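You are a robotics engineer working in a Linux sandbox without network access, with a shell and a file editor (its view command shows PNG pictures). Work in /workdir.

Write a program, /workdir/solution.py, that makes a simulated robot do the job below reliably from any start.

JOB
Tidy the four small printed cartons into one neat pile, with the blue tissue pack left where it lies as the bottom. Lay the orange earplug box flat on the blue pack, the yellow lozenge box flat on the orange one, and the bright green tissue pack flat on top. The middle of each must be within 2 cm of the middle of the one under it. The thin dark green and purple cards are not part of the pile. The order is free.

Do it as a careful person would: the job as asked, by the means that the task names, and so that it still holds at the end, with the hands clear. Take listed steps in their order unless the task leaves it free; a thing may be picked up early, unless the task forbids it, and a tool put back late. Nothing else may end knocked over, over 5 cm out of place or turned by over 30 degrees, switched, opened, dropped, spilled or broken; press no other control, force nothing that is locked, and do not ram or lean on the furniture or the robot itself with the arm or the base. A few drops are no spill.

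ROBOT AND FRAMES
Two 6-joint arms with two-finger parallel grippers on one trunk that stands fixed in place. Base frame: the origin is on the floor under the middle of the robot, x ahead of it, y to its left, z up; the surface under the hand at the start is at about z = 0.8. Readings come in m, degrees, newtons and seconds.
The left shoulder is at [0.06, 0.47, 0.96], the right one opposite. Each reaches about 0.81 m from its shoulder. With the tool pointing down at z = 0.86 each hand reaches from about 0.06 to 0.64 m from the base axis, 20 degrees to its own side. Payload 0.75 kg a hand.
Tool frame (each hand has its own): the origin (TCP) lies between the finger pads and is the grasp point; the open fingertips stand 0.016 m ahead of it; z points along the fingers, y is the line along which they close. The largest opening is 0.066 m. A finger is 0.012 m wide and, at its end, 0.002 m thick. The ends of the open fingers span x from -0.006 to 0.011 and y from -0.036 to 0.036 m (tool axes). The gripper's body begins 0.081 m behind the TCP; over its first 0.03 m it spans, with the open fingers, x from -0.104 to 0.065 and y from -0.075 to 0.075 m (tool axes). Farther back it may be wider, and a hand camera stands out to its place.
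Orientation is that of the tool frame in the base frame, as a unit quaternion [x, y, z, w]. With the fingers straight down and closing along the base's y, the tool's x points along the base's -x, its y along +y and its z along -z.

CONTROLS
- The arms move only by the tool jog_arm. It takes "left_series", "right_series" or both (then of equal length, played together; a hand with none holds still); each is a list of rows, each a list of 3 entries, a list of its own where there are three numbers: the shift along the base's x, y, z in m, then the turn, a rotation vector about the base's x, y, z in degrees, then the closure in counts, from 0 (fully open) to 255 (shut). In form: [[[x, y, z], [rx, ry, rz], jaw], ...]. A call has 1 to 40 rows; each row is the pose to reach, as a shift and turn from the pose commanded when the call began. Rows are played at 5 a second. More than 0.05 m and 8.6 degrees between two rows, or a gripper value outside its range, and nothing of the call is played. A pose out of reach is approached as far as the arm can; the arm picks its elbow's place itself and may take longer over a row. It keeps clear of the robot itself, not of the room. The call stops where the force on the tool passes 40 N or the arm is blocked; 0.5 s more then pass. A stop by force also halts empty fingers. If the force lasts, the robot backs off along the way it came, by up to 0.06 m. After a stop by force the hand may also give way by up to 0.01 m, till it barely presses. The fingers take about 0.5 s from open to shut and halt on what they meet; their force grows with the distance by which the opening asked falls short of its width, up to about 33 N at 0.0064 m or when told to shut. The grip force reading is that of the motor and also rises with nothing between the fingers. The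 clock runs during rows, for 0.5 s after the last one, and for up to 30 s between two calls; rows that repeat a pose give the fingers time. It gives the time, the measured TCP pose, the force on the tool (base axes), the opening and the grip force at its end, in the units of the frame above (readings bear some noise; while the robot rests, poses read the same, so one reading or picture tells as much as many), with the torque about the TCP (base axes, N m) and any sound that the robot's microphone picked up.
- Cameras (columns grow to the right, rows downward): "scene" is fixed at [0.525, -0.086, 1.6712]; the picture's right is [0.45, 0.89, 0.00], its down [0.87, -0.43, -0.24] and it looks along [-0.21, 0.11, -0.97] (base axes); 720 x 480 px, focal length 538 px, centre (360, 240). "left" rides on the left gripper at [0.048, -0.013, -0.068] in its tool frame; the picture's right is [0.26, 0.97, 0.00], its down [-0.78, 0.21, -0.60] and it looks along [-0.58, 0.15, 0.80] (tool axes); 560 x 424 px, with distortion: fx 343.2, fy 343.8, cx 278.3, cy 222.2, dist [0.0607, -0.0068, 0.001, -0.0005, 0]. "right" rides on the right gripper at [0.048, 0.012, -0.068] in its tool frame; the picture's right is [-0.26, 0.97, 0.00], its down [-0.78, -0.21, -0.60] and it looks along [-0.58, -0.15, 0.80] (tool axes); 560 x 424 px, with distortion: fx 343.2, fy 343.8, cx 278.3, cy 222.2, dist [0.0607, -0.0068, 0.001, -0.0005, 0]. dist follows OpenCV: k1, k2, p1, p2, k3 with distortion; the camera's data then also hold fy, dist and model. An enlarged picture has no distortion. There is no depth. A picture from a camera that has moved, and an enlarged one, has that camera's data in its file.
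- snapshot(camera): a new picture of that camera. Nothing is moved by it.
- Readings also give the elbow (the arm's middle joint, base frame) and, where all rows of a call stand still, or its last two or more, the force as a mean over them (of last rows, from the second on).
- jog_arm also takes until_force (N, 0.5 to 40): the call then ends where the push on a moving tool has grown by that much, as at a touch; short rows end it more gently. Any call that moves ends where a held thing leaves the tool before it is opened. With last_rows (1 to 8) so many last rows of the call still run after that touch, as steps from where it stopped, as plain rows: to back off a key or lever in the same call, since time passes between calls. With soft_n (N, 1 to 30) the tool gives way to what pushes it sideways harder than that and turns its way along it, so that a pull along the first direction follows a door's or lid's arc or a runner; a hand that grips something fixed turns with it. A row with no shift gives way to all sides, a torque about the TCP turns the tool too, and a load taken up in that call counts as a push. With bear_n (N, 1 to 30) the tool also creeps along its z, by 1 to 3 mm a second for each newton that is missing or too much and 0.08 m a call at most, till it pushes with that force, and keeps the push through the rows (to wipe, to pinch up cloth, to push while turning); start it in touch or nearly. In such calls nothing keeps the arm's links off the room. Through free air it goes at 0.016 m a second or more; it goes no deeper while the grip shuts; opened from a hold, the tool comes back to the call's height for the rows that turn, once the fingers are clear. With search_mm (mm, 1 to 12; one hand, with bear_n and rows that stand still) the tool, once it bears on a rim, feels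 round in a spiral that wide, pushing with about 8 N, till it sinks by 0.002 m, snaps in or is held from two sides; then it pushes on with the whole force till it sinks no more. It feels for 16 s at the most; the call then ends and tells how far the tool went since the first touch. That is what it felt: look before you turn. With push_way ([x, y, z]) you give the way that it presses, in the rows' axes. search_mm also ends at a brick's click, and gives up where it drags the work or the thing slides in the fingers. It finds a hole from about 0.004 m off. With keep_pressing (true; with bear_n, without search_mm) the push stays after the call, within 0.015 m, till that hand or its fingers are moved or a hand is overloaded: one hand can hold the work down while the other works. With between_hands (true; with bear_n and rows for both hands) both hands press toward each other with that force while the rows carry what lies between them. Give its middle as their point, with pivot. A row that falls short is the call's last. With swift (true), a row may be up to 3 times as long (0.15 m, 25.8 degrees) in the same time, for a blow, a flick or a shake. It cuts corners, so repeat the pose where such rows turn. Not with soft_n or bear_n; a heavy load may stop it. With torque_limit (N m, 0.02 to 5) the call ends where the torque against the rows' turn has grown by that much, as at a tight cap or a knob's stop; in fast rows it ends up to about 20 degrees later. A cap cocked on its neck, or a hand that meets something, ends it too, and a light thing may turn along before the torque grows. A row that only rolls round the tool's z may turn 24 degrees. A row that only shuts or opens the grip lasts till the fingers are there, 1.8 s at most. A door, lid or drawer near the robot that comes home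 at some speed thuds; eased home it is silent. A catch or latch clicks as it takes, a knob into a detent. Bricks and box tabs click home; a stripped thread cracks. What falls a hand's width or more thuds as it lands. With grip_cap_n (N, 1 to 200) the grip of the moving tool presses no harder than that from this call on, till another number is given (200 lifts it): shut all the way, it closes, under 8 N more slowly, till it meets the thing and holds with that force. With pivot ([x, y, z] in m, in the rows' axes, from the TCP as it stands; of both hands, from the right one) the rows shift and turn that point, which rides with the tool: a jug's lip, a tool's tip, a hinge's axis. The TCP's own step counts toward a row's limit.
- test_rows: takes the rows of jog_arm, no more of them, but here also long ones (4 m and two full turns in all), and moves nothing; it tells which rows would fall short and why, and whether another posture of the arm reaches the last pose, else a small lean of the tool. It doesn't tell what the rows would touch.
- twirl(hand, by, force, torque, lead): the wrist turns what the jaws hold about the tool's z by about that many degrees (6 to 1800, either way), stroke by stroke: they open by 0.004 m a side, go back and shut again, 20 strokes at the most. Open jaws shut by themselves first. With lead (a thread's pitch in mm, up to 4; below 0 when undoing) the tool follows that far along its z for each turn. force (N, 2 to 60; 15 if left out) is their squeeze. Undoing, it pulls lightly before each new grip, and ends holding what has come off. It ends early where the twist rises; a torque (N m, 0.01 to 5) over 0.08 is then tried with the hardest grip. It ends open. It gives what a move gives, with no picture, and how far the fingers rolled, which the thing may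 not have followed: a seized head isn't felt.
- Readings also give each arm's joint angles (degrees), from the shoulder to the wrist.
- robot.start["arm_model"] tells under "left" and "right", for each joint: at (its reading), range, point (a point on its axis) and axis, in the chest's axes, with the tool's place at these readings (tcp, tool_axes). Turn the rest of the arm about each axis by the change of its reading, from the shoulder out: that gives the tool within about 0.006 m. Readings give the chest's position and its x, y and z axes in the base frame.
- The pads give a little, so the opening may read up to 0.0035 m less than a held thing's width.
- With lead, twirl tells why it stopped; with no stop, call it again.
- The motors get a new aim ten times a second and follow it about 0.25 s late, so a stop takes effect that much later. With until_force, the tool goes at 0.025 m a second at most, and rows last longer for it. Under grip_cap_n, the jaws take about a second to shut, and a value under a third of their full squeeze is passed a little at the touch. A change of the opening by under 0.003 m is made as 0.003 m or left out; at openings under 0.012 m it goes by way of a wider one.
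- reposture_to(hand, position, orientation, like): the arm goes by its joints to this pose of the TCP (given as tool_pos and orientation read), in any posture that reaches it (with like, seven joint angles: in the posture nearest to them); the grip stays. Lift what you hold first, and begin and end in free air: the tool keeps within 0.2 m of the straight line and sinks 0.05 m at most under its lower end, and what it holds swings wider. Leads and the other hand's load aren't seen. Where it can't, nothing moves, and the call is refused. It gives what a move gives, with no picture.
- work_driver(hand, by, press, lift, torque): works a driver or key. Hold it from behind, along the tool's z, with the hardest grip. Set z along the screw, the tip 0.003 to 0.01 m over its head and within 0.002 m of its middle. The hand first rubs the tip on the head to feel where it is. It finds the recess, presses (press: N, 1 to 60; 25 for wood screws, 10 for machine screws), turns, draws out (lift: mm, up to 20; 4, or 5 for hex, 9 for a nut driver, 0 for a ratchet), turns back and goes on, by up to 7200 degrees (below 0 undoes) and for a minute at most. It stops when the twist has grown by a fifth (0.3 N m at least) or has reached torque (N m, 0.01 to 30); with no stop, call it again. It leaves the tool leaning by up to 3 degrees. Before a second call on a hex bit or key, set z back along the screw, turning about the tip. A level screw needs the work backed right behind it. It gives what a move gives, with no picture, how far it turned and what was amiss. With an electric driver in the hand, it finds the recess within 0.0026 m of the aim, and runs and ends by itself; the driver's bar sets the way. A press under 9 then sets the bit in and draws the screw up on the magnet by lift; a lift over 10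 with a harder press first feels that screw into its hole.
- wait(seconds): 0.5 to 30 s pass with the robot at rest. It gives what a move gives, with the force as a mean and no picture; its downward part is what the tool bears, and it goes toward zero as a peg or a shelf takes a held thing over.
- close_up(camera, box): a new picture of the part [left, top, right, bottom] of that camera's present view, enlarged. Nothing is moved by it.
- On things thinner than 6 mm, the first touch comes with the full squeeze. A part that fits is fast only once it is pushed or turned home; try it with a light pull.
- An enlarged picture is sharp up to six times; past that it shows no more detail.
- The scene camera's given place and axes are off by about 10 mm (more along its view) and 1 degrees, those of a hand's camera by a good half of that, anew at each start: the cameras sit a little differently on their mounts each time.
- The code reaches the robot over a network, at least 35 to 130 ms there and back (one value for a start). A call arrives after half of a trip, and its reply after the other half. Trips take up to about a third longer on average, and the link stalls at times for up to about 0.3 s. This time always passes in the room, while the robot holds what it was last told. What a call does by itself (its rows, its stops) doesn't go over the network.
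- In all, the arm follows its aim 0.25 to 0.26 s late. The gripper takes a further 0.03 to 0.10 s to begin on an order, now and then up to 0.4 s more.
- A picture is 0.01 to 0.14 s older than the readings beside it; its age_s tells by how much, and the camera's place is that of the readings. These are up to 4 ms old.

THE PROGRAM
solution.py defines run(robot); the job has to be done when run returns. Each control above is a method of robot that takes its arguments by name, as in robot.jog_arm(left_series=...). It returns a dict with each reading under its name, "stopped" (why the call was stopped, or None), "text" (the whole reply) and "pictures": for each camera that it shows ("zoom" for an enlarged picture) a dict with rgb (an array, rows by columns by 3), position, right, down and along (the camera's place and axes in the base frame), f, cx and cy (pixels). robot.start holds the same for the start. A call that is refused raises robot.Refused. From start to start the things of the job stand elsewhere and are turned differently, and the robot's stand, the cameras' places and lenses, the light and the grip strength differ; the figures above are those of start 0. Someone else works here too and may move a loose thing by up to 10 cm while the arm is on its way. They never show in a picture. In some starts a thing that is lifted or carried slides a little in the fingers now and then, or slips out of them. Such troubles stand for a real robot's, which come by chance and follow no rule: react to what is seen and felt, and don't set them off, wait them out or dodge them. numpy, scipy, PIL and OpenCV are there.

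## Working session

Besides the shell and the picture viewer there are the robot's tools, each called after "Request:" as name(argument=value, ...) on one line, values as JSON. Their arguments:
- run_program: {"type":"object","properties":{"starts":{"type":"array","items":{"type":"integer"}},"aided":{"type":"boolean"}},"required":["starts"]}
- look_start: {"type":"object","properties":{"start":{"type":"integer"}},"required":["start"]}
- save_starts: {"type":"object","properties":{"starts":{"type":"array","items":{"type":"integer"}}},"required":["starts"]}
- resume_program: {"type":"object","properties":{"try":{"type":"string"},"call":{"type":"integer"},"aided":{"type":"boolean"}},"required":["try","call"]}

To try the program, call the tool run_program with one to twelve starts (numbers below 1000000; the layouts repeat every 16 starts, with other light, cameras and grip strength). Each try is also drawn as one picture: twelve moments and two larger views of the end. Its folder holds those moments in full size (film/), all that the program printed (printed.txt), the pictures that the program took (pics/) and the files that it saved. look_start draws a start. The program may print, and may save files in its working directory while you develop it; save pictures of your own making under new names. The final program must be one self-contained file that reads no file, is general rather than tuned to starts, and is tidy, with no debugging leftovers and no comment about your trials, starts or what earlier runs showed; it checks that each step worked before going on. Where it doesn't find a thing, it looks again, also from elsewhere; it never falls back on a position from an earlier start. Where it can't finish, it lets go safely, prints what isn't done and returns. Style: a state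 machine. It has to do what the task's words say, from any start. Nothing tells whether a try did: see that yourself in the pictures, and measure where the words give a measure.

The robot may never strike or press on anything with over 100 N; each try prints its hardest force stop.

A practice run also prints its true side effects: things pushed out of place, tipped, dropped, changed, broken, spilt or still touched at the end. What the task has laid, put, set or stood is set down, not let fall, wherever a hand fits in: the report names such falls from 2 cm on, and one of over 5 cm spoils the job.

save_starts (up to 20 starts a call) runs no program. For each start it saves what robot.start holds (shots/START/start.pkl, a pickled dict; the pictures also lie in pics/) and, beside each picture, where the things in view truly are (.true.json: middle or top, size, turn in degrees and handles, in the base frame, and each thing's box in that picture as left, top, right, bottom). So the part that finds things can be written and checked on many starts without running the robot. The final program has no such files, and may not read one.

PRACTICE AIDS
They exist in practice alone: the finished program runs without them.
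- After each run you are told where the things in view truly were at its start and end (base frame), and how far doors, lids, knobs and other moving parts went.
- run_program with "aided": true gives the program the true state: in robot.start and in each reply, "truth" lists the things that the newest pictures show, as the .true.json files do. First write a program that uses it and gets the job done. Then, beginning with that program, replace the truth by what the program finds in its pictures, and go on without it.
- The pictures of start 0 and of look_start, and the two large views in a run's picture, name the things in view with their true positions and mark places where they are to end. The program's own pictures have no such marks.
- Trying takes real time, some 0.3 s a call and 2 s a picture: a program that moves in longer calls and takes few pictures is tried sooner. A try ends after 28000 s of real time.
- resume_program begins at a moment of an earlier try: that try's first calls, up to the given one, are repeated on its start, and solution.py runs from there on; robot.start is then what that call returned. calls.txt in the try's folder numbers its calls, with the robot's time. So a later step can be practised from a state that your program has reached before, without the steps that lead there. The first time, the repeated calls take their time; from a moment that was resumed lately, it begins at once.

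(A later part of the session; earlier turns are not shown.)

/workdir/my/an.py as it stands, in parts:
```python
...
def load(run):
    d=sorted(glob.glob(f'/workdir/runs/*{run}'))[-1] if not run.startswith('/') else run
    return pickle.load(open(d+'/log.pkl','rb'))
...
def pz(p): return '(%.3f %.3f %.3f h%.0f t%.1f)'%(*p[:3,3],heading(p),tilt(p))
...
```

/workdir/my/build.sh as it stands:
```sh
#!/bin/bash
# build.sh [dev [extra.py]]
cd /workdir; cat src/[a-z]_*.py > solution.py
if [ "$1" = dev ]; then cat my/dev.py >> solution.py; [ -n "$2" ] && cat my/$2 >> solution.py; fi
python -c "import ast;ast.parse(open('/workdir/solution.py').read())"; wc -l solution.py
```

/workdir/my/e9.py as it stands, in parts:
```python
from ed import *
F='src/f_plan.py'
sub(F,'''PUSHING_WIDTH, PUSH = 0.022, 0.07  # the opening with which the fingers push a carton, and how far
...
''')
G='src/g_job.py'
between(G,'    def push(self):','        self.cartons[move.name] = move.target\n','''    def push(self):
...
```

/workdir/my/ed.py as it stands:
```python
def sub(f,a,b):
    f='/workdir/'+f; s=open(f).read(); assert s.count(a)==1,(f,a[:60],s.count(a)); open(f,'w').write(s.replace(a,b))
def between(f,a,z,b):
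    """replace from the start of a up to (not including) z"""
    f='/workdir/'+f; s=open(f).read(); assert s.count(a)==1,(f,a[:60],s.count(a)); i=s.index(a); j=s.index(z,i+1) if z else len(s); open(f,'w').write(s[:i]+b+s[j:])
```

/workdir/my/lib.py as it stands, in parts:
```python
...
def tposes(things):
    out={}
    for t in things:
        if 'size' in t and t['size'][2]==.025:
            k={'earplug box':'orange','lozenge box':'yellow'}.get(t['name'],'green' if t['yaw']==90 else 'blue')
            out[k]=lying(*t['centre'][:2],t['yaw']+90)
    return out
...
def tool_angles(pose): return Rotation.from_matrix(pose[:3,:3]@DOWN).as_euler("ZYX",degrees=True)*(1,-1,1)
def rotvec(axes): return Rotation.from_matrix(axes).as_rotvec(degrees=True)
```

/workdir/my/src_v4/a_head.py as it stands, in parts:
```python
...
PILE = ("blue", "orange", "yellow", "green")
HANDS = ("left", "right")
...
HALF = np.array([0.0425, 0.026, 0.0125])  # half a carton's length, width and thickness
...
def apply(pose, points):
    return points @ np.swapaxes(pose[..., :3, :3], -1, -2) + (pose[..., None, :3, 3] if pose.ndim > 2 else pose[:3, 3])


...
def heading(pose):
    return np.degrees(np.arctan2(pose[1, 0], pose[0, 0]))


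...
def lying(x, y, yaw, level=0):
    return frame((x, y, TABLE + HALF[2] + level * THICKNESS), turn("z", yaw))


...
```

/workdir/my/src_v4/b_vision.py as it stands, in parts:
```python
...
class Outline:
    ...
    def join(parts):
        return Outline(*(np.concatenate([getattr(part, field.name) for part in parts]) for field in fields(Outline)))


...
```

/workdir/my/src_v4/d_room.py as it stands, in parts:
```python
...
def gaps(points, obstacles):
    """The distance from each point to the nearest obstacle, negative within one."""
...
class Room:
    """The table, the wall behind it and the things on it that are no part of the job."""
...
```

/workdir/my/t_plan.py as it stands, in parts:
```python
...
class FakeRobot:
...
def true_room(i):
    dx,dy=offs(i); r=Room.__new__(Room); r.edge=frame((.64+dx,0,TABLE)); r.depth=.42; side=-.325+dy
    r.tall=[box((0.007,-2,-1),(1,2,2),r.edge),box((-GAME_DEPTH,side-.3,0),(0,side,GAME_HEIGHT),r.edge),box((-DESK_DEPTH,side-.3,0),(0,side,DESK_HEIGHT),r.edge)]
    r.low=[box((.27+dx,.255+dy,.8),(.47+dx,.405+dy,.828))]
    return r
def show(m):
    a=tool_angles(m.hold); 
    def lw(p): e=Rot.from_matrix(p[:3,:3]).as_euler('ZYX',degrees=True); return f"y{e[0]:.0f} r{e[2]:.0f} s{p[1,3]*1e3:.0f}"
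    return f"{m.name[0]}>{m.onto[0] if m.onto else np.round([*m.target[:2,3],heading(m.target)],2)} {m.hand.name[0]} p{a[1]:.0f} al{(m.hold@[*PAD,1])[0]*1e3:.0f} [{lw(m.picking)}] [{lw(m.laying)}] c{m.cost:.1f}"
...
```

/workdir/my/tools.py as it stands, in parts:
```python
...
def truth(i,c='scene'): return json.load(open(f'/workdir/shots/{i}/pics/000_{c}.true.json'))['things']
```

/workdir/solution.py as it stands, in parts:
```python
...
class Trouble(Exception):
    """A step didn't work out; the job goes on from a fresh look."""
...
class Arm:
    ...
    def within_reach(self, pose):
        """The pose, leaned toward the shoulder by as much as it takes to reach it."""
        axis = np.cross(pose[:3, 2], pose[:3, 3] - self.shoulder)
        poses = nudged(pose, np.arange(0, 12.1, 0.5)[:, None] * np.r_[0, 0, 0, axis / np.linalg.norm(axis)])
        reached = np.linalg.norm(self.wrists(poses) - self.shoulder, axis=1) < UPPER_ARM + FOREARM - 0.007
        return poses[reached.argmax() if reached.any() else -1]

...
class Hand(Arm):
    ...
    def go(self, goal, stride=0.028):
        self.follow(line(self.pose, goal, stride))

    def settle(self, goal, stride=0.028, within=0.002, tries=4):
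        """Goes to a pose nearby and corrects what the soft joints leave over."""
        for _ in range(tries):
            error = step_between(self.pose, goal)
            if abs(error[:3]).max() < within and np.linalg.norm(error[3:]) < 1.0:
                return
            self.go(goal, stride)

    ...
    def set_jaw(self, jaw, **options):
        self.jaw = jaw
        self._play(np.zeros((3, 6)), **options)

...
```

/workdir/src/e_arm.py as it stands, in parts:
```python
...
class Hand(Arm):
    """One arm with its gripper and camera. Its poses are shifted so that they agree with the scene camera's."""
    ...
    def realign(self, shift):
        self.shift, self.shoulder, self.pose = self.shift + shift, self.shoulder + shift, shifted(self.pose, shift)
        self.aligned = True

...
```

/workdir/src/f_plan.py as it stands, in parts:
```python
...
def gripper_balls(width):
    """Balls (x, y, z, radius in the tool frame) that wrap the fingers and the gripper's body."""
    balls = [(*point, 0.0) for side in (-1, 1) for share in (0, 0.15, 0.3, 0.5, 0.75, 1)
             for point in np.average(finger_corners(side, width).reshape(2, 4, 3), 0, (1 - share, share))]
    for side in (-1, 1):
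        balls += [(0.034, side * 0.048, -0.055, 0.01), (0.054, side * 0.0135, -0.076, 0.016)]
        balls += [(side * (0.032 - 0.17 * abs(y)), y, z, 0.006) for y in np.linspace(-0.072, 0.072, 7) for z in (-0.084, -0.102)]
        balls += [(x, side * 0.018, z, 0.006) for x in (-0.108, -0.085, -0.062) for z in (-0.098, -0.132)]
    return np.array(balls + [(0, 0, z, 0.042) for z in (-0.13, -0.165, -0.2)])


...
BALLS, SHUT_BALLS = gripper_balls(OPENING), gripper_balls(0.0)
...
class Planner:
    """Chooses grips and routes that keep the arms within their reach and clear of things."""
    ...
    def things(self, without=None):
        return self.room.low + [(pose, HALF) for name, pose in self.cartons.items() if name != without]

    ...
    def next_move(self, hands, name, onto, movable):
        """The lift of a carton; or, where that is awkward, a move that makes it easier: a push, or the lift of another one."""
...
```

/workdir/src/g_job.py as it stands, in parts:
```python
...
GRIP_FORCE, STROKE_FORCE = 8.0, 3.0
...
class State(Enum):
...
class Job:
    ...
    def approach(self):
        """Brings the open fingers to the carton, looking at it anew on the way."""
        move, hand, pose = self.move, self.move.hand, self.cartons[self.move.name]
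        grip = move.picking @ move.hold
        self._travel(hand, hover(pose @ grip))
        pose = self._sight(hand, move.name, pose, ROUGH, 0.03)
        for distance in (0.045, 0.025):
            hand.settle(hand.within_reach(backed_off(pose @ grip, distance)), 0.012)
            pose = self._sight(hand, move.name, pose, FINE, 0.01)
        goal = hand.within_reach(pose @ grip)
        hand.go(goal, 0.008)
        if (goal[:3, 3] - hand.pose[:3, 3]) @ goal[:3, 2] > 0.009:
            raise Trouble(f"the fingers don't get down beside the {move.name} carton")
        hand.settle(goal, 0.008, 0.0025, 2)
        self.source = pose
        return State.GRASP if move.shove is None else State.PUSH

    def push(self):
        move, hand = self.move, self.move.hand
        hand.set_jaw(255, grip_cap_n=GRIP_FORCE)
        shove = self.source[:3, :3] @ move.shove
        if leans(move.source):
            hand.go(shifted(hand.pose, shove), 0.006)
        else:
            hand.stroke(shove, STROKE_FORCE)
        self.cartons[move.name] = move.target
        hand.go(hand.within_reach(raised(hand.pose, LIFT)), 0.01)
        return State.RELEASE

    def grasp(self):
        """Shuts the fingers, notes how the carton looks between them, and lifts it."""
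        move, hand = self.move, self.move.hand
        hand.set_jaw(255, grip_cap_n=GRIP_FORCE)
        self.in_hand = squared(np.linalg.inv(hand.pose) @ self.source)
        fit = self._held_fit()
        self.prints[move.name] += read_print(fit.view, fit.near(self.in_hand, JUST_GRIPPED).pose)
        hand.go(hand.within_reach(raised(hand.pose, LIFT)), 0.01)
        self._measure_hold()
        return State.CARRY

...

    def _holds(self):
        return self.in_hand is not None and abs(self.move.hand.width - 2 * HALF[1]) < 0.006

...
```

```bash
cd /workdir/my && cat lib.py an.py | head -120; python an.py 023_start224 308 324 near,state,follow
```

```text
import sys,glob; sys.path.insert(0,'/workdir/my')
from tools import *
for _f in sorted(glob.glob('/workdir/src/[a-z]_*.py')): exec(compile(open(_f).read(),_f,'exec'))
def tposes(things):
    out={}
    for t in things:
        if 'size' in t and t['size'][2]==.025:
            k={'earplug box':'orange','lozenge box':'yellow'}.get(t['name'],'green' if t['yaw']==90 else 'blue')
            out[k]=lying(*t['centre'][:2],t['yaw']+90)
    return out
def draw(im,v,pose,col=(255,0,255),faces=()):
    f=CartonFit.__new__(CartonFit); f.view=v; f.faces=[(n,Outline(*r)) for n,*r in faces]; o=f.outline(pose)
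    for p,pr in zip(v.project(apply(pose,o.points[:,0])),o.printed):
        if abs(p).max()<5000: cv2.circle(im,tuple(np.round(p*16).astype(int)),20,(0,255,0) if pr else col,-1,cv2.LINE_AA,4)
def tool_of(r,h): return frame(r[h+'_tool_pos'],Rot.from_quat(r[h+'_orientation']).as_matrix())
MM=np.array([1e3,1e3,1e3,1,1,1])
def tool_angles(pose): return Rotation.from_matrix(pose[:3,:3]@DOWN).as_euler("ZYX",degrees=True)*(1,-1,1)
def rotvec(axes): return Rotation.from_matrix(axes).as_rotvec(degrees=True)
from lib import *
import sys
def load(run):
    d=sorted(glob.glob(f'/workdir/runs/*{run}'))[-1] if not run.startswith('/') else run
    return pickle.load(open(d+'/log.pkl','rb'))
def pic(e):
    p=list(e['pics'].values())[0]; return dict(p,rgb=cv2.imdecode(p['rgb'],1))
def f6(v): return '['+' '.join('%.1f'%x for x in v*MM)+']'
def pz(p): return '(%.3f %.3f %.3f h%.0f t%.1f)'%(*p[:3,3],heading(p),tilt(p))
def dump(L,lo=0,hi=10**9,kinds=('near','survey','follow','state','look')):
    for e in L:
        if not lo<=e['n']<=hi or e['kind'] not in kinds: continue
        h=f"{e['n']:3d} {e['state'][:6]:6s} "
        k=e['kind']
        if k=='near': print(h,'near d',f6(step_between(e['prior'],e['pose'])),'sup %.2f seen %.2f prn %.2f fill %.2f cov %.2f'%(e['support'],e['seen'],e.get('printed',0),e['fill'],e['cover']))
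        if k=='survey': print(h,' '.join(n[0]+pz(p) for n,p in e['cartons'].items()))
        if k=='follow': print(h,'move',e['hand'][0],e['rows'],'err',f6(step_between(e['goal'],e['pose'])),'z %.4f'%e['pose'][2,3],'F',e['force'])
        if k=='look': print(h,'look',e['hand'][0],'ms %.2f'%e['ms'],pz(e['tool']))
        if k=='state' and e['state'] in('plan','align'): 
            m=e['move']; print(h,'corr',e['corr'].round(3),m and (m['name'],m['onto'],m['hand'],'p%.0f'%tool_angles(m['hold'])[1],'c%.1f'%m['cost']))
def overlays(L,ns,path='a.png',cols=3,scale=.8):
    ims=[]
    for n in ns:
        c=[e for e in L if e['n']==n and e['kind']=='call'][0]
        v=View(pic(c)); im=gam(v.rgb.clip(0,255),.8).copy()
        for e in L:
            if e['n']==n and e['kind']=='near': v.pose=e['cam']; draw(im,v,e['prior'],(0,255,255)); draw(im,v,e['pose'],faces=e.get('faces',()))
        if c['state']=='survey':
            e=[e for e in L if e['n']>=n and e['kind']=='survey'][0]; v.pose=shifted(View(pic(c)).pose,e['corr'])
            for p in e['cartons'].values(): draw(im,v,p)
        cv2.putText(im,f"{n} {c['state']}",(5,20),0,.6,(255,255,255),2); ims.append(im)
    grid(ims,cols,path,scale)
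if __name__=='__main__':
    L=load(sys.argv[1]); a=sys.argv[2:]
    if a and a[0]=='pic': overlays(L,[int(x) for x in a[1:]])
    else: dump(L,*[int(x) for x in a[:2]],**({'kinds':a[2].split(',')} if len(a)>2 else {}))
308 sight_  move l 1 err [-1.2 0.5 -2.7 -0.1 0.2 0.1] z 0.9145 F [ 10. -20.  -3.]
309 sight_  near d [-0.8 -0.8 0.1 -0.1 -0.1 -0.2] sup 0.94 seen 0.68 prn 0.33 fill 0.88 cov 1.00
310 approa  move l 5 err [-0.1 -0.6 2.8 -0.1 -0.2 -0.1] z 0.8777 F [ 0.3 -3.7  4.9]
311 approa  near d [5.4 -5.4 0.3 -0.2 -1.9 -2.6] sup 0.97 seen 0.66 prn 0.19 fill 0.96 cov 1.00
312 approa  move l 2 err [0.2 -0.9 -0.7 -0.1 -0.0 -0.1] z 0.8578 F [ 1.1 -4.2  5.2]
313 approa  near d [-1.1 -0.4 -0.8 0.0 -0.1 -0.1] sup 0.96 seen 0.73 prn 0.37 fill 0.95 cov 1.00
314 approa  move l 2 err [1.1 1.9 -0.7 0.4 0.2 0.1] z 0.8421 F [-1.9 -0.5  5.5]
315 approa  near d [-1.1 0.6 -0.2 -0.0 0.0 0.0] sup 0.95 seen 0.73 prn 0.43 fill 0.94 cov 1.00
316 approa  move l 3 err [0.1 -5.1 7.2 -0.8 -0.7 -0.1] z 0.8311 F [-12.   10.7   7.9]
317 approa  move l 2 err [2.2 -5.0 5.7 -0.9 -0.9 -0.3] z 0.8296 F [ 0.7 -7.7 12.9]
318 approa  move l 1 err [1.0 -1.9 3.9 -1.0 -0.6 0.5] z 0.8278 F [ 0.6 -7.2 14.8]
320 grasp   near d [0.5 0.7 -0.1 -0.0 -0.1 0.7] sup 0.89 seen 0.48 prn 0.50 fill 0.36 cov 1.00
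321 grasp   move l 4 err [-1.3 7.4 -14.4 1.8 1.7 -0.3] z 0.8414 F [-1.2  1.  -8.6]
322 grasp   near d [0.4 0.7 -0.2 0.3 -0.4 0.3] sup 0.87 seen 0.48 prn 0.47 fill 0.38 cov 1.00
322 grasp   near d [0.3 0.7 -0.1 0.3 -0.5 0.3] sup 0.85 seen 0.48 prn 0.48 fill 0.38 cov 1.00
322 grasp   near d [-7.5 0.9 -9.2 0.3 -0.5 0.3] sup 0.85 seen 0.48 prn 0.48 fill 0.38 cov 1.00
322 grasp   near d [-14.7 0.1 -14.3 -0.4 -5.4 0.3] sup 0.50 seen 0.50 prn 0.36 fill 0.34 cov 0.96
323 carry   move l 10 err [-1.5 0.9 0.9 -0.3 -0.1 0.2] z 0.9339 F [-14.1  25.6  -2.9]
324 carry   near d [0.1 0.0 0.1 0.0 -0.0 0.0] sup 0.06 seen 0.48 prn 0.01 fill 0.36 cov 1.00
324 carry   near d [8.7 -0.5 16.2 -0.1 -4.5 -0.6] sup 0.87 seen 0.59 prn 0.40 fill 0.98 cov 1.00
324 carry   near d [0.7 -0.7 7.4 -0.1 -4.5 -0.5] sup 0.88 seen 0.59 prn 0.39 fill 0.98 cov 1.00
324 carry   near d [-7.4 -0.8 -1.4 -0.2 -4.5 -0.5] sup 0.89 seen 0.59 prn 0.39 fill 0.98 cov 1.00
```

```bash
cd /workdir/my && cat > q6.py <<'EOF'
from an import *
L=load(sys.argv[1]); lo,hi=int(sys.argv[2]),int(sys.argv[3])
st=[e for e in L if e['kind']=='state' and e['n']<=lo][-1]
m=st['move']; print(m['name'],m['hand'],'hold',tool_angles(m['hold']).round(0),m['hold'][:3,3].round(4),'pick',rotvec(m['picking'][:3,:3]).round(0),m['cost'])
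for n,p in st['cartons'].items(): print(n,pz(p))
src=[e for e in L if e['kind']=='near' and lo-3<=e['n']<=lo][-1]['pose']
print('seen',pz(src))
for label,tool in [('plan',m['source']@m['picking']@m['hold'])]+[(e['n'],m['source']@np.linalg.inv(src)@e['pose']) for e in L if e['kind']=='follow' and lo<=e['n']<=hi]:
    pts=apply(tool,BALLS[:,:3])
    for n,p in st['cartons'].items():
        if n==m['name']: continue
        g=gaps(pts,[(p,HALF)])-BALLS[:,3]; k=np.argsort(g)[:2]
        print(label,n,(g[k]*1e3).round(1),BALLS[k].round(3).tolist())
EOF
python q6.py 023_start224 316 321; python an.py 023_start224 pic 311 315 320 322
```

```text
green left hold [ 0. 40.  0.] [-0.0013  0.      0.0121] pick [0. 0. 0.] 1.750610987719569
green (0.447 0.122 0.813 h24 t0.0)
yellow (0.479 0.042 0.863 h22 t0.0)
orange (0.478 0.042 0.838 h21 t0.0)
blue (0.473 0.041 0.813 h22 t0.0)
seen (0.450 0.117 0.812 h21 t2.0)
plan yellow [-0.6  6.1] [[-0.021, -0.06, -0.045, 0.0], [-0.015, -0.054, -0.03, 0.0]]
plan orange [2.5 4.1] [[0.023, -0.06, -0.045, 0.0], [0.02, -0.054, -0.03, 0.0]]
plan blue [10.1 10.2] [[0.02, -0.054, -0.03, 0.0], [0.017, -0.047, -0.015, 0.0]]
316 yellow [1.7 4.8] [[-0.015, -0.054, -0.03, 0.0], [0.023, -0.06, -0.045, 0.0]]
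316 orange [-0.7  4.5] [[0.02, -0.054, -0.03, 0.0], [0.023, -0.06, -0.045, 0.0]]
316 blue [ 9.4 10.8] [[0.017, -0.047, -0.015, 0.0], [0.014, -0.042, -0.002, 0.0]]
317 yellow [1.3 3.1] [[-0.015, -0.054, -0.03, 0.0], [0.023, -0.06, -0.045, 0.0]]
317 orange [-1.1  2.4] [[0.02, -0.054, -0.03, 0.0], [0.023, -0.06, -0.045, 0.0]]
317 blue [ 7.9 10.2] [[0.017, -0.047, -0.015, 0.0], [0.014, -0.042, -0.002, 0.0]]
318 yellow [2.5 2.5] [[0.023, -0.06, -0.045, 0.0], [-0.021, -0.06, -0.045, 0.0]]
318 orange [1.6 1.8] [[0.023, -0.06, -0.045, 0.0], [0.02, -0.054, -0.03, 0.0]]
318 blue [ 9.1 13.4] [[0.017, -0.047, -0.015, 0.0], [0.014, -0.042, -0.002, 0.0]]
321 yellow [ 5.8 13. ] [[0.023, -0.06, -0.045, 0.0], [0.034, -0.048, -0.055, 0.01]]
321 orange [11.5 12.4] [[0.023, -0.06, -0.045, 0.0], [0.02, -0.054, -0.03, 0.0]]
321 blue [24.8 26.2] [[0.017, -0.047, -0.015, 0.0], [0.014, -0.042, -0.002, 0.0]]
```

View /workdir/my/a.png

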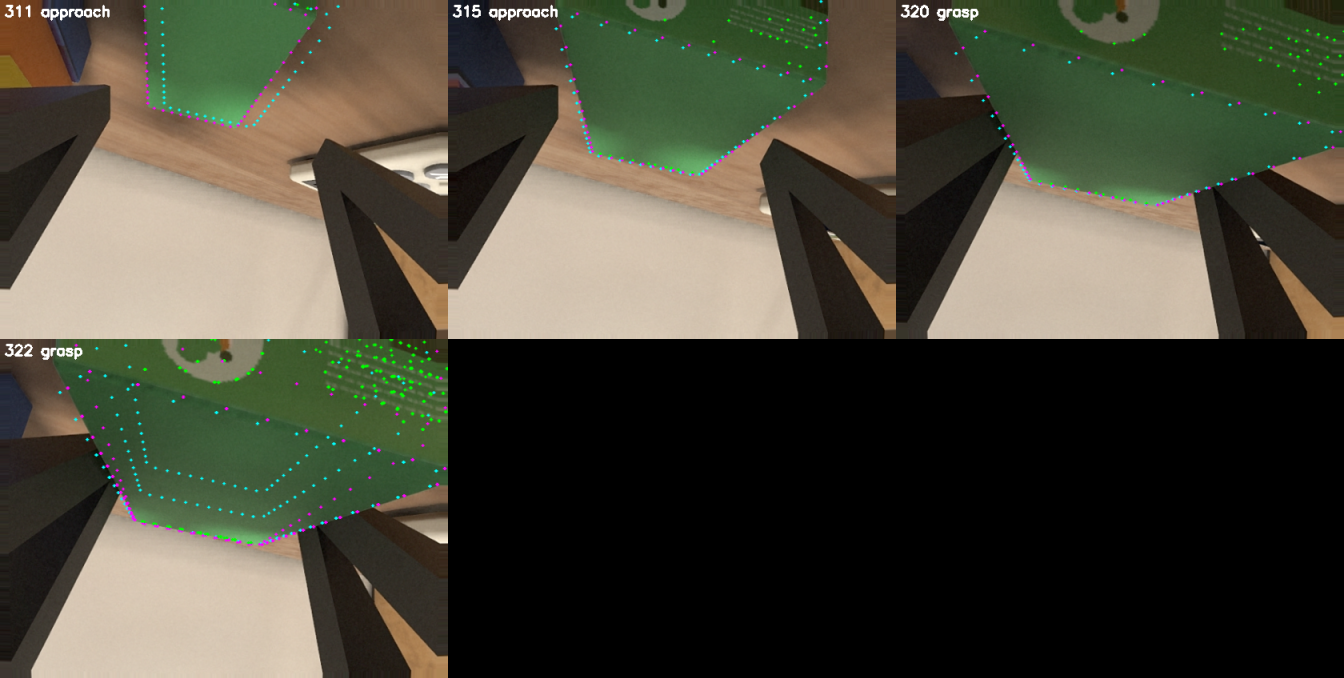

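```bash
cd /workdir/my && cat t12.py; echo ------; cat t_plan.py; echo -----; cat ed.py; echo ----; head -60 fake.py; cat t8.py | head -40
```

```text
from an import *
import time
st=pickle.load(open('/workdir/shots/104/start.pkl','rb'))
class R: start=st
for run,n,name,onto in (('020_start104',86,'orange','blue'),('022_start210',73,'orange',None),('022_start211',163,'yellow',None),('022_start219',70,'orange',None),('022_start219',299,'green',None),('022_start219',367,'yellow',None),('022_start221',317,'green',None)):
    L=load(run); hands=[Hand(R,n) for n in HANDS]
    e=[e for e in L if e['kind']=='state' and e['state']=='plan' and e['n']<=n+3][-1]
    for h,s in zip(hands,e['corr'].reshape(2,2)): h.realign(np.r_[s,0]-h.shift)
    room=Room.__new__(Room); room.__dict__.update(e['room'])
    t=time.time(); P=Planner(room,e['cartons']); m=P.next_move(hands,name,onto,[])
    print(run,e['n'],pz(e['cartons'][name]),'->',m.name,m.onto,m.hand.name,'%.1f'%m.cost,m.shove is not None and (m.source[:3,:3]@m.shove).round(3),tool_angles(m.source@m.picking@m.hold).round(0),pz(m.target),'%.1fs'%(time.time()-t),[round(p.cost,1) for p in P.pushes(hands,name)])
------
from lib import *
import time,sys
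class FakeRobot:
    def __init__(s,i): s.start=start(i)
OFFS={}
def offs(i):
    if i%16 not in OFFS:
        for j in range(i%16,56,16):
            for t in truth(j):
                if t['name']=='calculator plus key': OFFS[i%16]=np.array(t['centre'][:2])-(0.291,0.279)
                if t['name']=='calculator nine key': OFFS[i%16]=np.array(t['centre'][:2])-(0.387,0.313)
                if t['name']=='arcade game left button' and i%16 not in OFFS: OFFS[i%16]=np.round((np.array(t['centre'][:2])-(0.335,-0.37))/.05)*.05
    return OFFS[i%16]
def true_room(i):
    dx,dy=offs(i); r=Room.__new__(Room); r.edge=frame((.64+dx,0,TABLE)); r.depth=.42; side=-.325+dy
    r.tall=[box((0.007,-2,-1),(1,2,2),r.edge),box((-GAME_DEPTH,side-.3,0),(0,side,GAME_HEIGHT),r.edge),box((-DESK_DEPTH,side-.3,0),(0,side,DESK_HEIGHT),r.edge)]
    r.low=[box((.27+dx,.255+dy,.8),(.47+dx,.405+dy,.828))]
    return r
def show(m):
    a=tool_angles(m.hold); 
    def lw(p): e=Rot.from_matrix(p[:3,:3]).as_euler('ZYX',degrees=True); return f"y{e[0]:.0f} r{e[2]:.0f} s{p[1,3]*1e3:.0f}"
    return f"{m.name[0]}>{m.onto[0] if m.onto else np.round([*m.target[:2,3],heading(m.target)],2)} {m.hand.name[0]} p{a[1]:.0f} al{(m.hold@[*PAD,1])[0]*1e3:.0f} [{lw(m.picking)}] [{lw(m.laying)}] c{m.cost:.1f}"
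if __name__=='__main__':
  for i in range(16):
    hands=[Hand(FakeRobot(i),n) for n in HANDS]; C=tposes(truth(i)); P=Planner(true_room(i),C); out=[]; t=time.time()
    for below,name in zip(PILE,PILE[1:]):
        for _ in range(3):
            m=P.move(hands,name,below); out.append(show(m)); h=m.hand; h.pose=h.park
            pick=C[name]@m.picking@m.hold; lay=m.target@m.laying@m.hold
            try:
                w1=P.route(h,hover(pick)); h.pose=raised(pick,LIFT); w2=P.route(h,raised(lay,LIFT),name,np.linalg.inv(m.hold))
                out[-1]+=f" n{len(w1)},{len(w2)} z{w2[:,2,3].max()-lay[2,3]:.3f} c{P.cost(h,w1,P.things(),TRAVELLING).max():.1f}"
            except Trouble as e: out[-1]+=' NOROUTE'
            C[name]=lying(*m.target[:2,3],heading(m.target@m.laying),round((m.target[2,3]-.8125)/.025))
            if m.onto: break
    print(i,offs(i).round(2),'%.0fs'%(time.time()-t),' | '.join(out),flush=True)
-----
def sub(f,a,b):
    f='/workdir/'+f; s=open(f).read(); assert s.count(a)==1,(f,a[:60],s.count(a)); open(f,'w').write(s.replace(a,b))
def between(f,a,z,b):
    """replace from the start of a up to (not including) z"""
    f='/workdir/'+f; s=open(f).read(); assert s.count(a)==1,(f,a[:60],s.count(a)); i=s.index(a); j=s.index(z,i+1) if z else len(s); open(f,'w').write(s[:i]+b+s[j:])
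----
"""a robot that replays the scene pictures of one logged survey"""
from an import *
class Replay:
    def __init__(s,L,n0):
        cs=[e for e in L if e['kind']=='call' and e['n']>=n0]; s.wide=pic(cs[0]); s.zooms=[]
        assert cs[0]['name']=='snapshot'
        for c in cs[1:]:
            if c['name']!='close_up': break
            s.zooms.append((np.array(c['args']['box']),pic(c)))
        s.missed=0
    def snapshot(s,camera): return {'pictures':{'scene':s.wide}}
    def close_up(s,camera,box):
        box=np.array(box)
        if s.zooms:
            b,p=min(s.zooms,key=lambda z:abs(z[0]-box).max())
            if abs(b-box).max()<22: return {'pictures':{'zoom':p}}
        s.missed+=1; return {'pictures':{'zoom':fake_zoom(s.wide,box)}}
def fake_zoom(w,box):
    l,t,r,b=box; k=720/(r-l)
    M=np.array([[k,0,(0.5-l)*k-.5],[0,k,(0.5-t)*k-.5]])
    return dict(w,rgb=cv2.warpAffine(w['rgb'],M,(720,round((b-t)*k)),flags=cv2.INTER_CUBIC),f=w['f']*k,cx=(w['cx']+.5-l)*k-.5,cy=(w['cy']+.5-t)*k-.5)
class Still:
    def __init__(s,p): s.wide=p
    def snapshot(s,camera): return {'pictures':{'scene':s.wide}}
    def close_up(s,camera,box): return {'pictures':{'zoom':fake_zoom(s.wide,box)}}
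def first_truth(run):
    n=int(run.split('start')[-1]); return tposes(truth(n%16))
from fake import *
import os
from multiprocessing import Pool
S=sorted(int(x) for x in os.listdir('/workdir/shots'))
def one(i):
    cv2.setNumThreads(1)
    sc=SceneCamera(Still(start(i)['pictures']['scene'])); sc.close=lambda wide,place:wide; sc.gauge(); w=sc.wide()
    T=tposes(truth(i%16)) ; T.update(tposes(truth(i))); C={}; Q={}
    for name in PILE:
        fit=CartonFit(w,name); g=fit.guesses(TABLE,ahead)
        if g:
            s=fit.at_rest(g[0],[]); Q[name]=s
            if s.sound: C[name]=s.pose
    return i,C,T,sc.shift,{k:dict(s.__dict__) for k,s in Q.items()}
if __name__=='__main__':
    with Pool(2) as p: R=p.map(one,S)
    pickle.dump(R,open('t8.pkl','wb'))
```

```bash
cd /workdir/my && cp -r ../src src_v5 && cat > t14.py <<'EOF'
from t_plan import *
from multiprocessing import Pool
def one(i):
    hands=[Hand(FakeRobot(i),n) for n in HANDS]
    for h in hands: h.aligned=True
    C=tposes(truth(i)); P=Planner(true_room(i),C); out=[]
    for below,name in zip(PILE,PILE[1:]):
        for _ in range(4):
            m=P.next_move(hands,name,below,[o for o in PILE[PILE.index(name)+1:]]); h=m.hand
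            pick=C[m.name]@m.picking@m.hold; lay=m.target@m.laying@m.hold
            g=[(gaps(apply(p,BALLS[:,:3]),P.things(m.name))).min()*1e3 for p in (pick,lay)]
            out.append((show(m) if m.shove is None else 'PUSH %s c%.1f'%(m.name,m.cost))+' g%.0f,%.0f'%tuple(g))
            C[m.name]=lying(*m.target[:2,3],heading(m.target@m.laying),round((m.target[2,3]-.8125)/.025))
            if m.onto: break
    return f'{i} '+' | '.join(out)
if __name__=='__main__':
    with Pool(2) as p: print('\n'.join(p.map(one,range(16))))
EOF
time python t14.py | tee /tmp/before.txt
```

```text
0 o>b r p40 al-0 [y180 r0 s0] [y0 r0 s0] c0.6 g35,8 | y>o l p35 al-0 [y180 r0 s0] [y0 r0 s0] c0.7 g22,8 | g>y r p40 al-0 [y180 r0 s0] [y0 r0 s0] c0.4 g49,8
1 o>b r p50 al-10 [y180 r0 s0] [y0 r0 s0] c1.6 g67,8 | y>o r p50 al-10 [y180 r5 s0] [y0 r0 s0] c3.3 g15,8 | g>y r p50 al0 [y180 r0 s0] [y0 r0 s0] c1.7 g195,8
2 o>b r p30 al-0 [y180 r0 s0] [y0 r0 s0] c0.2 g11,8 | y>o l p40 al-0 [y0 r0 s0] [y180 r0 s0] c0.5 g31,8 | g>y r p35 al-0 [y180 r0 s0] [y180 r0 s0] c0.3 g77,8
3 o>b r p20 al0 [y180 r0 s0] [y180 r0 s0] c0.1 g126,8 | y>o l p20 al0 [y0 r0 s0] [y180 r0 s0] c0.0 g15,8 | g>y r p25 al0 [y0 r0 s0] [y180 r0 s0] c0.2 g32,8
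4 o>b l p25 al0 [y180 r0 s0] [y180 r-5 s0] c1.1 g30,7 | y>o l p25 al0 [y180 r0 s0] [y0 r-5 s0] c1.2 g49,7 | g>y l p30 al-0 [y180 r0 s0] [y0 r-5 s0] c1.4 g119,7
5 PUSH orange c0.8 g56,44 | o>b r p40 al-0 [y180 r0 s0] [y0 r-5 s0] c1.7 g23,7 | y>o l p40 al-0 [y180 r0 s0] [y180 r0 s0] c0.4 g24,8 | g>y r p50 al0 [y180 r0 s0] [y180 r0 s0] c1.5 g114,8
6 o>b r p25 al0 [y180 r0 s0] [y0 r0 s0] c0.1 g47,8 | y>o l p15 al0 [y180 r0 s0] [y180 r0 s0] c0.0 g40,8 | g>y r p30 al-0 [y0 r0 s0] [y180 r0 s0] c0.2 g48,8
7 o>b r p40 al-0 [y180 r0 s0] [y180 r0 s0] c0.6 g39,8 | y>o l p35 al-0 [y180 r0 s0] [y0 r0 s0] c0.3 g22,8 | g>y r p45 al0 [y180 r0 s0] [y0 r0 s0] c0.7 g17,8
8 o>b r p25 al0 [y180 r0 s0] [y0 r0 s0] c0.1 g71,8 | y>o l p55 al0 [y180 r0 s0] [y-174 r5 s0] c3.4 g63,7 | g>y r p10 al0 [y0 r0 s0] [y180 r0 s0] c0.0 g25,8
9 o>b r p55 al0 [y180 r0 s0] [y-20 r0 s0] c4.4 g38,6 | y>o l p20 al0 [y180 r0 s0] [y180 r0 s0] c0.1 g5,8 | g>y l p25 al0 [y180 r0 s0] [y0 r0 s0] c0.1 g138,8
10 o>b r p35 al-0 [y180 r0 s0] [y180 r0 s0] c1.7 g-0,8 | y>o l p30 al-0 [y0 r0 s0] [y180 r0 s0] c0.2 g86,8 | g>y r p40 al-0 [y180 r0 s0] [y180 r0 s0] c1.3 g139,8
11 o>b l p20 al0 [y180 r0 s0] [y180 r0 s0] c0.0 g8,8 | y>o l p10 al0 [y0 r0 s0] [y0 r0 s0] c0.0 g11,8 | g>y l p10 al0 [y0 r0 s0] [y0 r0 s0] c0.0 g59,8
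12 o>b r p40 al-0 [y180 r0 s0] [y180 r0 s0] c1.3 g12,8 | y>[0.44 0.   0.  ] l p35 al-0 [y180 r0 s0] [y0 r0 s0] c4.9 g27,36 | y>o r p50 al0 [y0 r0 s0] [y0 r0 s0] c0.9 g29,8 | g>y r p50 al0 [y180 r0 s0] [y0 r0 s0] c1.0 g122,8
13 o>b r p30 al-0 [y180 r0 s0] [y180 r0 s0] c0.3 g80,8 | y>o r p40 al-0 [y180 r0 s0] [y0 r0 s0] c0.7 g31,8 | g>y r p35 al-0 [y180 r0 s0] [y0 r0 s0] c0.4 g97,8
14 o>b r p40 al-0 [y0 r5 s0] [y0 r0 s0] c2.0 g83,8 | y>o l p30 al-0 [y0 r0 s0] [y180 r5 s0] c1.1 g66,7 | g>y r p50 al0 [y180 r0 s0] [y180 r0 s0] c0.9 g100,8
15 o>b r p55 al0 [y180 r0 s0] [y20 r0 s0] c5.4 g46,6 | y>[0.34 0.06 0.  ] l p10 al0 [y0 r0 s0] [y0 r0 s0] c5.0 g56,138 | y>o r p50 al0 [y0 r0 s0] [y0 r0 s0] c1.4 g129,8 | g>y r p55 al0 [y180 r0 s0] [y0 r0 s0] c1.4 g172,8
real	0m34.736s
user	1m0.336s
sys	0m3.408s
```

```bash
cd /workdir/my && python - <<'EOF'
from ed import *
sub('src/f_plan.py','''    balls = [(*point, 0.0) for side in (-1, 1) for share in (0, 0.15, 0.3, 0.5, 0.75, 1)
''','''    balls = [(*point, 0.008 * share ** 2) for side in (-1, 1) for share in (0, 0.15, 0.3, 0.5, 0.75, 1)
''')
sub('src/f_plan.py','''        balls += [(0.034, side * 0.048, -0.055, 0.01), (0.054, side * 0.0135, -0.076, 0.016)]
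''','''        balls += [(x, side * (width / 2 + 0.02), -0.063, 0.015) for x in (-0.015, 0.029)] + [(0.054, side * 0.0135, -0.076, 0.016)]
''')
EOF
python t14.py > /tmp/after.txt; cat /tmp/after.txt; python t12.py
cat > /tmp/t15.py <<'EOF'
import sys; sys.path.insert(0,'/workdir/my')
from t_plan import *
from an import load
i=10; hands=[Hand(FakeRobot(i),n) for n in HANDS]
C=tposes(truth(i)); P=Planner(true_room(i),C); m=P.next_move(hands,'orange','blue',[])
pts=apply(C['orange']@m.picking@m.hold,BALLS[:,:3])
for n,p in C.items():
    g=gaps(pts,[(p,HALF)]); print(n,p[:2,3],heading(p),g.min(),BALLS[g.argmin()])
L=load('023_start224'); e=[e for e in L if e['kind']=='state' and e['state']=='plan' and e['n']<=316][-1]
for h,s in zip(hands,e['corr'].reshape(2,2)): h.realign(np.r_[s,0]-h.shift)
room=Room.__new__(Room); room.__dict__.update(e['room'])
P=Planner(room,e['cartons']); m=P.next_move(hands,'green','yellow',[]); print(show(m),m.shove)
print((gaps(apply(m.source@m.picking@m.hold,BALLS[:,:3]),P.things('green'))).min())
EOF
python /tmp/t15.py
```

```text
0 o>b r p40 al-0 [y180 r0 s0] [y0 r0 s0] c0.6 g35,8 | y>o l p35 al-0 [y180 r0 s0] [y0 r0 s0] c0.7 g22,8 | g>y r p40 al-0 [y180 r0 s0] [y0 r0 s0] c0.4 g49,8
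1 o>b r p50 al-10 [y180 r0 s0] [y0 r0 s0] c1.6 g67,8 | y>o r p50 al-10 [y180 r5 s0] [y0 r0 s0] c3.5 g15,8 | g>y r p50 al0 [y180 r0 s0] [y0 r0 s0] c1.7 g195,8
2 o>b r p30 al-0 [y180 r0 s0] [y0 r0 s0] c0.2 g11,8 | y>o l p40 al-0 [y0 r0 s0] [y180 r0 s0] c0.5 g31,8 | g>y r p35 al-0 [y180 r0 s0] [y180 r0 s0] c0.3 g77,8
3 o>b r p20 al0 [y180 r0 s0] [y180 r0 s0] c0.1 g126,8 | y>o l p20 al0 [y0 r0 s0] [y180 r0 s0] c0.0 g15,8 | g>y r p25 al0 [y0 r0 s0] [y180 r0 s0] c0.2 g32,8
4 o>b l p25 al0 [y180 r0 s0] [y180 r-5 s0] c1.1 g30,7 | y>o l p25 al0 [y180 r0 s0] [y0 r-5 s0] c1.2 g49,7 | g>y l p30 al-0 [y180 r0 s0] [y0 r-5 s0] c1.4 g119,7
5 PUSH orange c0.8 g56,44 | o>b r p40 al-0 [y180 r0 s0] [y0 r-5 s0] c1.7 g23,7 | y>o l p40 al-0 [y180 r0 s0] [y180 r0 s0] c0.4 g24,8 | g>y r p50 al0 [y180 r0 s0] [y180 r0 s0] c1.5 g114,8
6 o>b r p25 al0 [y180 r0 s0] [y0 r0 s0] c0.1 g47,8 | y>o l p15 al0 [y180 r0 s0] [y180 r0 s0] c0.0 g42,8 | g>y r p30 al-0 [y0 r0 s0] [y180 r0 s0] c0.2 g48,8
7 o>b r p40 al-0 [y180 r0 s0] [y180 r0 s0] c0.6 g39,8 | y>o l p35 al-0 [y180 r0 s0] [y0 r0 s0] c0.3 g22,8 | g>y r p45 al0 [y180 r0 s0] [y0 r0 s0] c0.7 g17,8
8 o>b r p25 al0 [y180 r0 s0] [y0 r0 s0] c0.1 g72,8 | y>o l p55 al0 [y180 r0 s0] [y-174 r5 s0] c3.4 g63,7 | g>y r p10 al0 [y0 r0 s0] [y180 r0 s0] c0.0 g25,8
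9 o>b r p55 al0 [y180 r0 s0] [y-20 r0 s0] c4.4 g38,6 | y>o l p15 al0 [y0 r0 s0] [y180 r0 s0] c0.3 g8,8 | g>y l p25 al0 [y180 r0 s0] [y0 r0 s0] c0.1 g138,8
10 o>b r p35 al-0 [y180 r0 s0] [y180 r0 s0] c1.8 g-0,8 | y>o l p30 al-0 [y0 r0 s0] [y180 r0 s0] c0.2 g86,8 | g>y r p40 al-0 [y180 r0 s0] [y180 r0 s0] c1.3 g139,8
11 o>b l p20 al0 [y180 r0 s0] [y180 r0 s0] c0.1 g8,8 | y>o l p10 al0 [y0 r0 s0] [y0 r0 s0] c0.0 g11,8 | g>y l p10 al0 [y0 r0 s0] [y0 r0 s0] c0.0 g59,8
12 o>b r p40 al-0 [y180 r0 s0] [y180 r0 s0] c1.3 g12,8 | y>[0.44 0.   0.  ] l p35 al-0 [y180 r0 s0] [y0 r0 s0] c4.9 g27,36 | y>o r p50 al0 [y0 r0 s0] [y0 r0 s0] c0.9 g29,8 | g>y r p50 al0 [y180 r0 s0] [y0 r0 s0] c1.0 g122,8
13 o>b r p30 al-0 [y180 r0 s0] [y180 r0 s0] c0.3 g80,8 | y>o r p40 al-0 [y180 r0 s0] [y0 r0 s0] c0.7 g31,8 | g>y r p35 al-0 [y180 r0 s0] [y0 r0 s0] c0.4 g97,8
14 o>b r p40 al-0 [y0 r5 s0] [y0 r0 s0] c2.0 g83,8 | y>o l p30 al-0 [y0 r0 s0] [y180 r5 s0] c1.1 g66,7 | g>y r p50 al0 [y180 r0 s0] [y180 r0 s0] c0.9 g100,8
15 o>b r p55 al0 [y180 r0 s0] [y20 r0 s0] c5.4 g46,6 | y>[0.34 0.06 0.  ] l p10 al0 [y0 r0 s0] [y0 r0 s0] c5.0 g56,138 | y>o r p50 al0 [y0 r0 s0] [y0 r0 s0] c1.4 g129,8 | g>y r p55 al0 [y180 r0 s0] [y0 r0 s0] c1.4 g172,8
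020_start104 86 (0.594 -0.246 0.813 h5 t0.0) -> orange None right 1.0 [-0.007  0.07  -0.   ] [-40.  35.   0.] (0.587 -0.177 0.813 h5 t0.0) 5.1s [np.float64(1.8), np.float64(1.0), np.float64(0.9), np.float64(1.4)]
022_start210 73 (0.429 -0.019 0.826 h88 t90.0) -> orange None right 0.1 [-0.04   0.001 -0.   ] [88. 20. -0.] (0.391 -0.017 0.813 h88 t0.0) 1.1s [np.float64(0.3), np.float64(0.1)]
022_start211 163 (0.393 -0.025 0.826 h113 t89.9) -> yellow None left 0.3 [-0.027  0.064  0.   ] [-67.  20.   0.] (0.366 0.039 0.826 h113 t89.9) 0.6s [np.float64(0.3), np.float64(0.3)]
022_start219 70 (0.465 0.141 0.825 h12 t34.2) -> orange None left 0.8 False [ 15.   5. -29.] (0.390 0.180 0.812 h0 t0.0) 0.6s [np.float64(0.9), np.float64(1.6), np.float64(0.7)]
022_start219 299 (0.470 0.030 0.826 h26 t90.0) -> green None left 0.2 [ 0.017 -0.036 -0.   ] [-64.  20.   0.] (0.486 -0.005 0.813 h26 t0.0) 1.7s [np.float64(1.0), np.float64(0.3), np.float64(0.2)]
022_start219 367 (0.437 0.083 0.876 h22 t90.0) -> yellow None left 0.8 [-0.015  0.037  0.   ] [22. 20.  0.] (0.423 0.119 0.863 h22 t0.0) 2.6s [np.float64(0.4), np.float64(0.8), np.float64(0.3), np.float64(0.7)]
022_start221 317 (0.556 -0.028 0.826 h93 t90.0) -> green None right 2.9 [ 0.004 -0.07  -0.   ] [ 3. 35.  0.] (0.560 -0.098 0.826 h93 t90.0) 0.8s [np.float64(25.9), np.float64(2.9), np.float64(62.0)]
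orange [ 0.415 -0.107] 180.0 0.0063000000000000105 [ 0.0009 -0.0323  0.016   0.    ]
blue [0.479 0.009] -73.0 0.04470494909726098 [-0.0056  0.042  -0.0024  0.0007]
yellow [0.27  0.112] 180.0 0.15097666636632587 [ 0.0198  0.072  -0.084   0.006 ]
green [ 0.363 -0.175] 180.0 0.005570523234355095 [ 0.0169 -0.0472 -0.0146  0.002 ]
g>y l p35 al-0 [y180 r5 s0] [y0 r0 s0] c2.7 None
0.007385710153151482
```

```bash
cd /workdir/my && python - <<'EOF'
from ed import *
between('src/g_job.py','''        goal = hand.within_reach(pose @ grip)
        hand.go(goal, 0.008)''','''        shove = self.source''','''        self.source = pose
        return State.GRASP if move.shove is None else State.PUSH

    def push(self):
        """Slides or tips the carton with the shut fingers."""
        move, hand = self.move, self.move.hand
        hand.set_jaw(255, grip_cap_n=GRIP_FORCE)
        self._descend()
''')
sub('src/g_job.py','''        move, hand = self.move, self.move.hand
        hand.set_jaw(255, grip_cap_n=GRIP_FORCE)
        self.in_hand = squared''','''        move, hand = self.move, self.move.hand
        self._descend()
        hand.set_jaw(255, grip_cap_n=GRIP_FORCE)
        self.in_hand = squared''')
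sub('src/g_job.py','''    def _holds(self):''','''    def _descend(self):
        move, hand = self.move, self.move.hand
        goal = hand.within_reach(self.source @ move.picking @ move.hold)
        hand.go(goal, 0.008)
        if (goal[:3, 3] - hand.pose[:3, 3]) @ goal[:3, 2] > 0.009:
            raise Trouble(f"the fingers don't get down to the {move.name} carton")
        hand.settle(goal, 0.008, 0.0025, 2)

    def _holds(self):''')
sub('src/g_job.py','''"""Brings the open fingers to the carton, looking at it anew on the way."""''','''"""Brings the open fingers close above the carton, looking at it anew on the way."""''')
sub('src/g_job.py','''"""Shuts the fingers, notes how the carton looks between them, and lifts it."""''','''"""Shuts the fingers on the carton, notes how it looks between them, and lifts it."""''')
EOF
./build.sh; cd /workdir; python - <<'EOF'
import ast,collections,re
s=open('solution.py').read(); t=ast.parse(s)
defs=set()
for n in ast.walk(t):
    if isinstance(n,(ast.FunctionDef,ast.ClassDef)): defs.add(n.name)
for n in t.body:
    if isinstance(n,ast.Assign):
        for x in ast.walk(n.targets[0]):
            if isinstance(x,ast.Name): defs.add(x.id)
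    if isinstance(n,(ast.Import,ast.ImportFrom)):
        for a in n.names: defs.add(a.asname or a.name)
for n in ast.walk(t):
    if isinstance(n,ast.Attribute) and isinstance(n.ctx,ast.Store): defs.add(n.attr)
used=collections.Counter()
for n in ast.walk(t):
    if isinstance(n,ast.Name) and isinstance(n.ctx,ast.Load): used[n.id]+=1
    if isinstance(n,ast.Attribute) and isinstance(n.ctx,ast.Load): used[n.attr]+=1
print('unused',sorted(d for d in defs if not used[d] and not d.startswith('__')))
for f in ast.walk(t):
    if isinstance(f,ast.FunctionDef):
        st={x.id for x in ast.walk(f) if isinstance(x,ast.Name) and isinstance(x.ctx,ast.Store)}|{a.arg for a in f.args.args}
        ld={x.id for x in ast.walk(f) if isinstance(x,ast.Name) and isinstance(x.ctx,ast.Load)}
        if st-ld-{'_','self'}: print(f.name,st-ld)
print(collections.Counter(len(l)//10*10 for l in s.splitlines() if len(l)>=110))
EOF
```

```text
1559 solution.py
unused ['align', 'approach', 'carry', 'give_up', 'grasp', 'plan', 'push', 'recover', 'release', 'set_down', 'sight_base']
outline {'self', 'pose'}
Counter({110: 70, 120: 45, 130: 5})
```

```bash
cd /workdir && my/build.sh dev && grep -c sabotage solution.py; awk 'length>=128 {print FILENAME": "FNR": "length}' src/*.py
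```

```text
1607 solution.py
0
src/b_vision.py: 15: 129
src/b_vision.py: 143: 129
src/b_vision.py: 152: 129
src/b_vision.py: 174: 131
src/c_find.py: 207: 130
src/e_arm.py: 68: 129
src/f_plan.py: 20: 131
src/f_plan.py: 21: 129
src/f_plan.py: 164: 129
src/f_plan.py: 200: 129
src/f_plan.py: 257: 130
src/g_job.py: 264: 133
src/g_job.py: 276: 128
```

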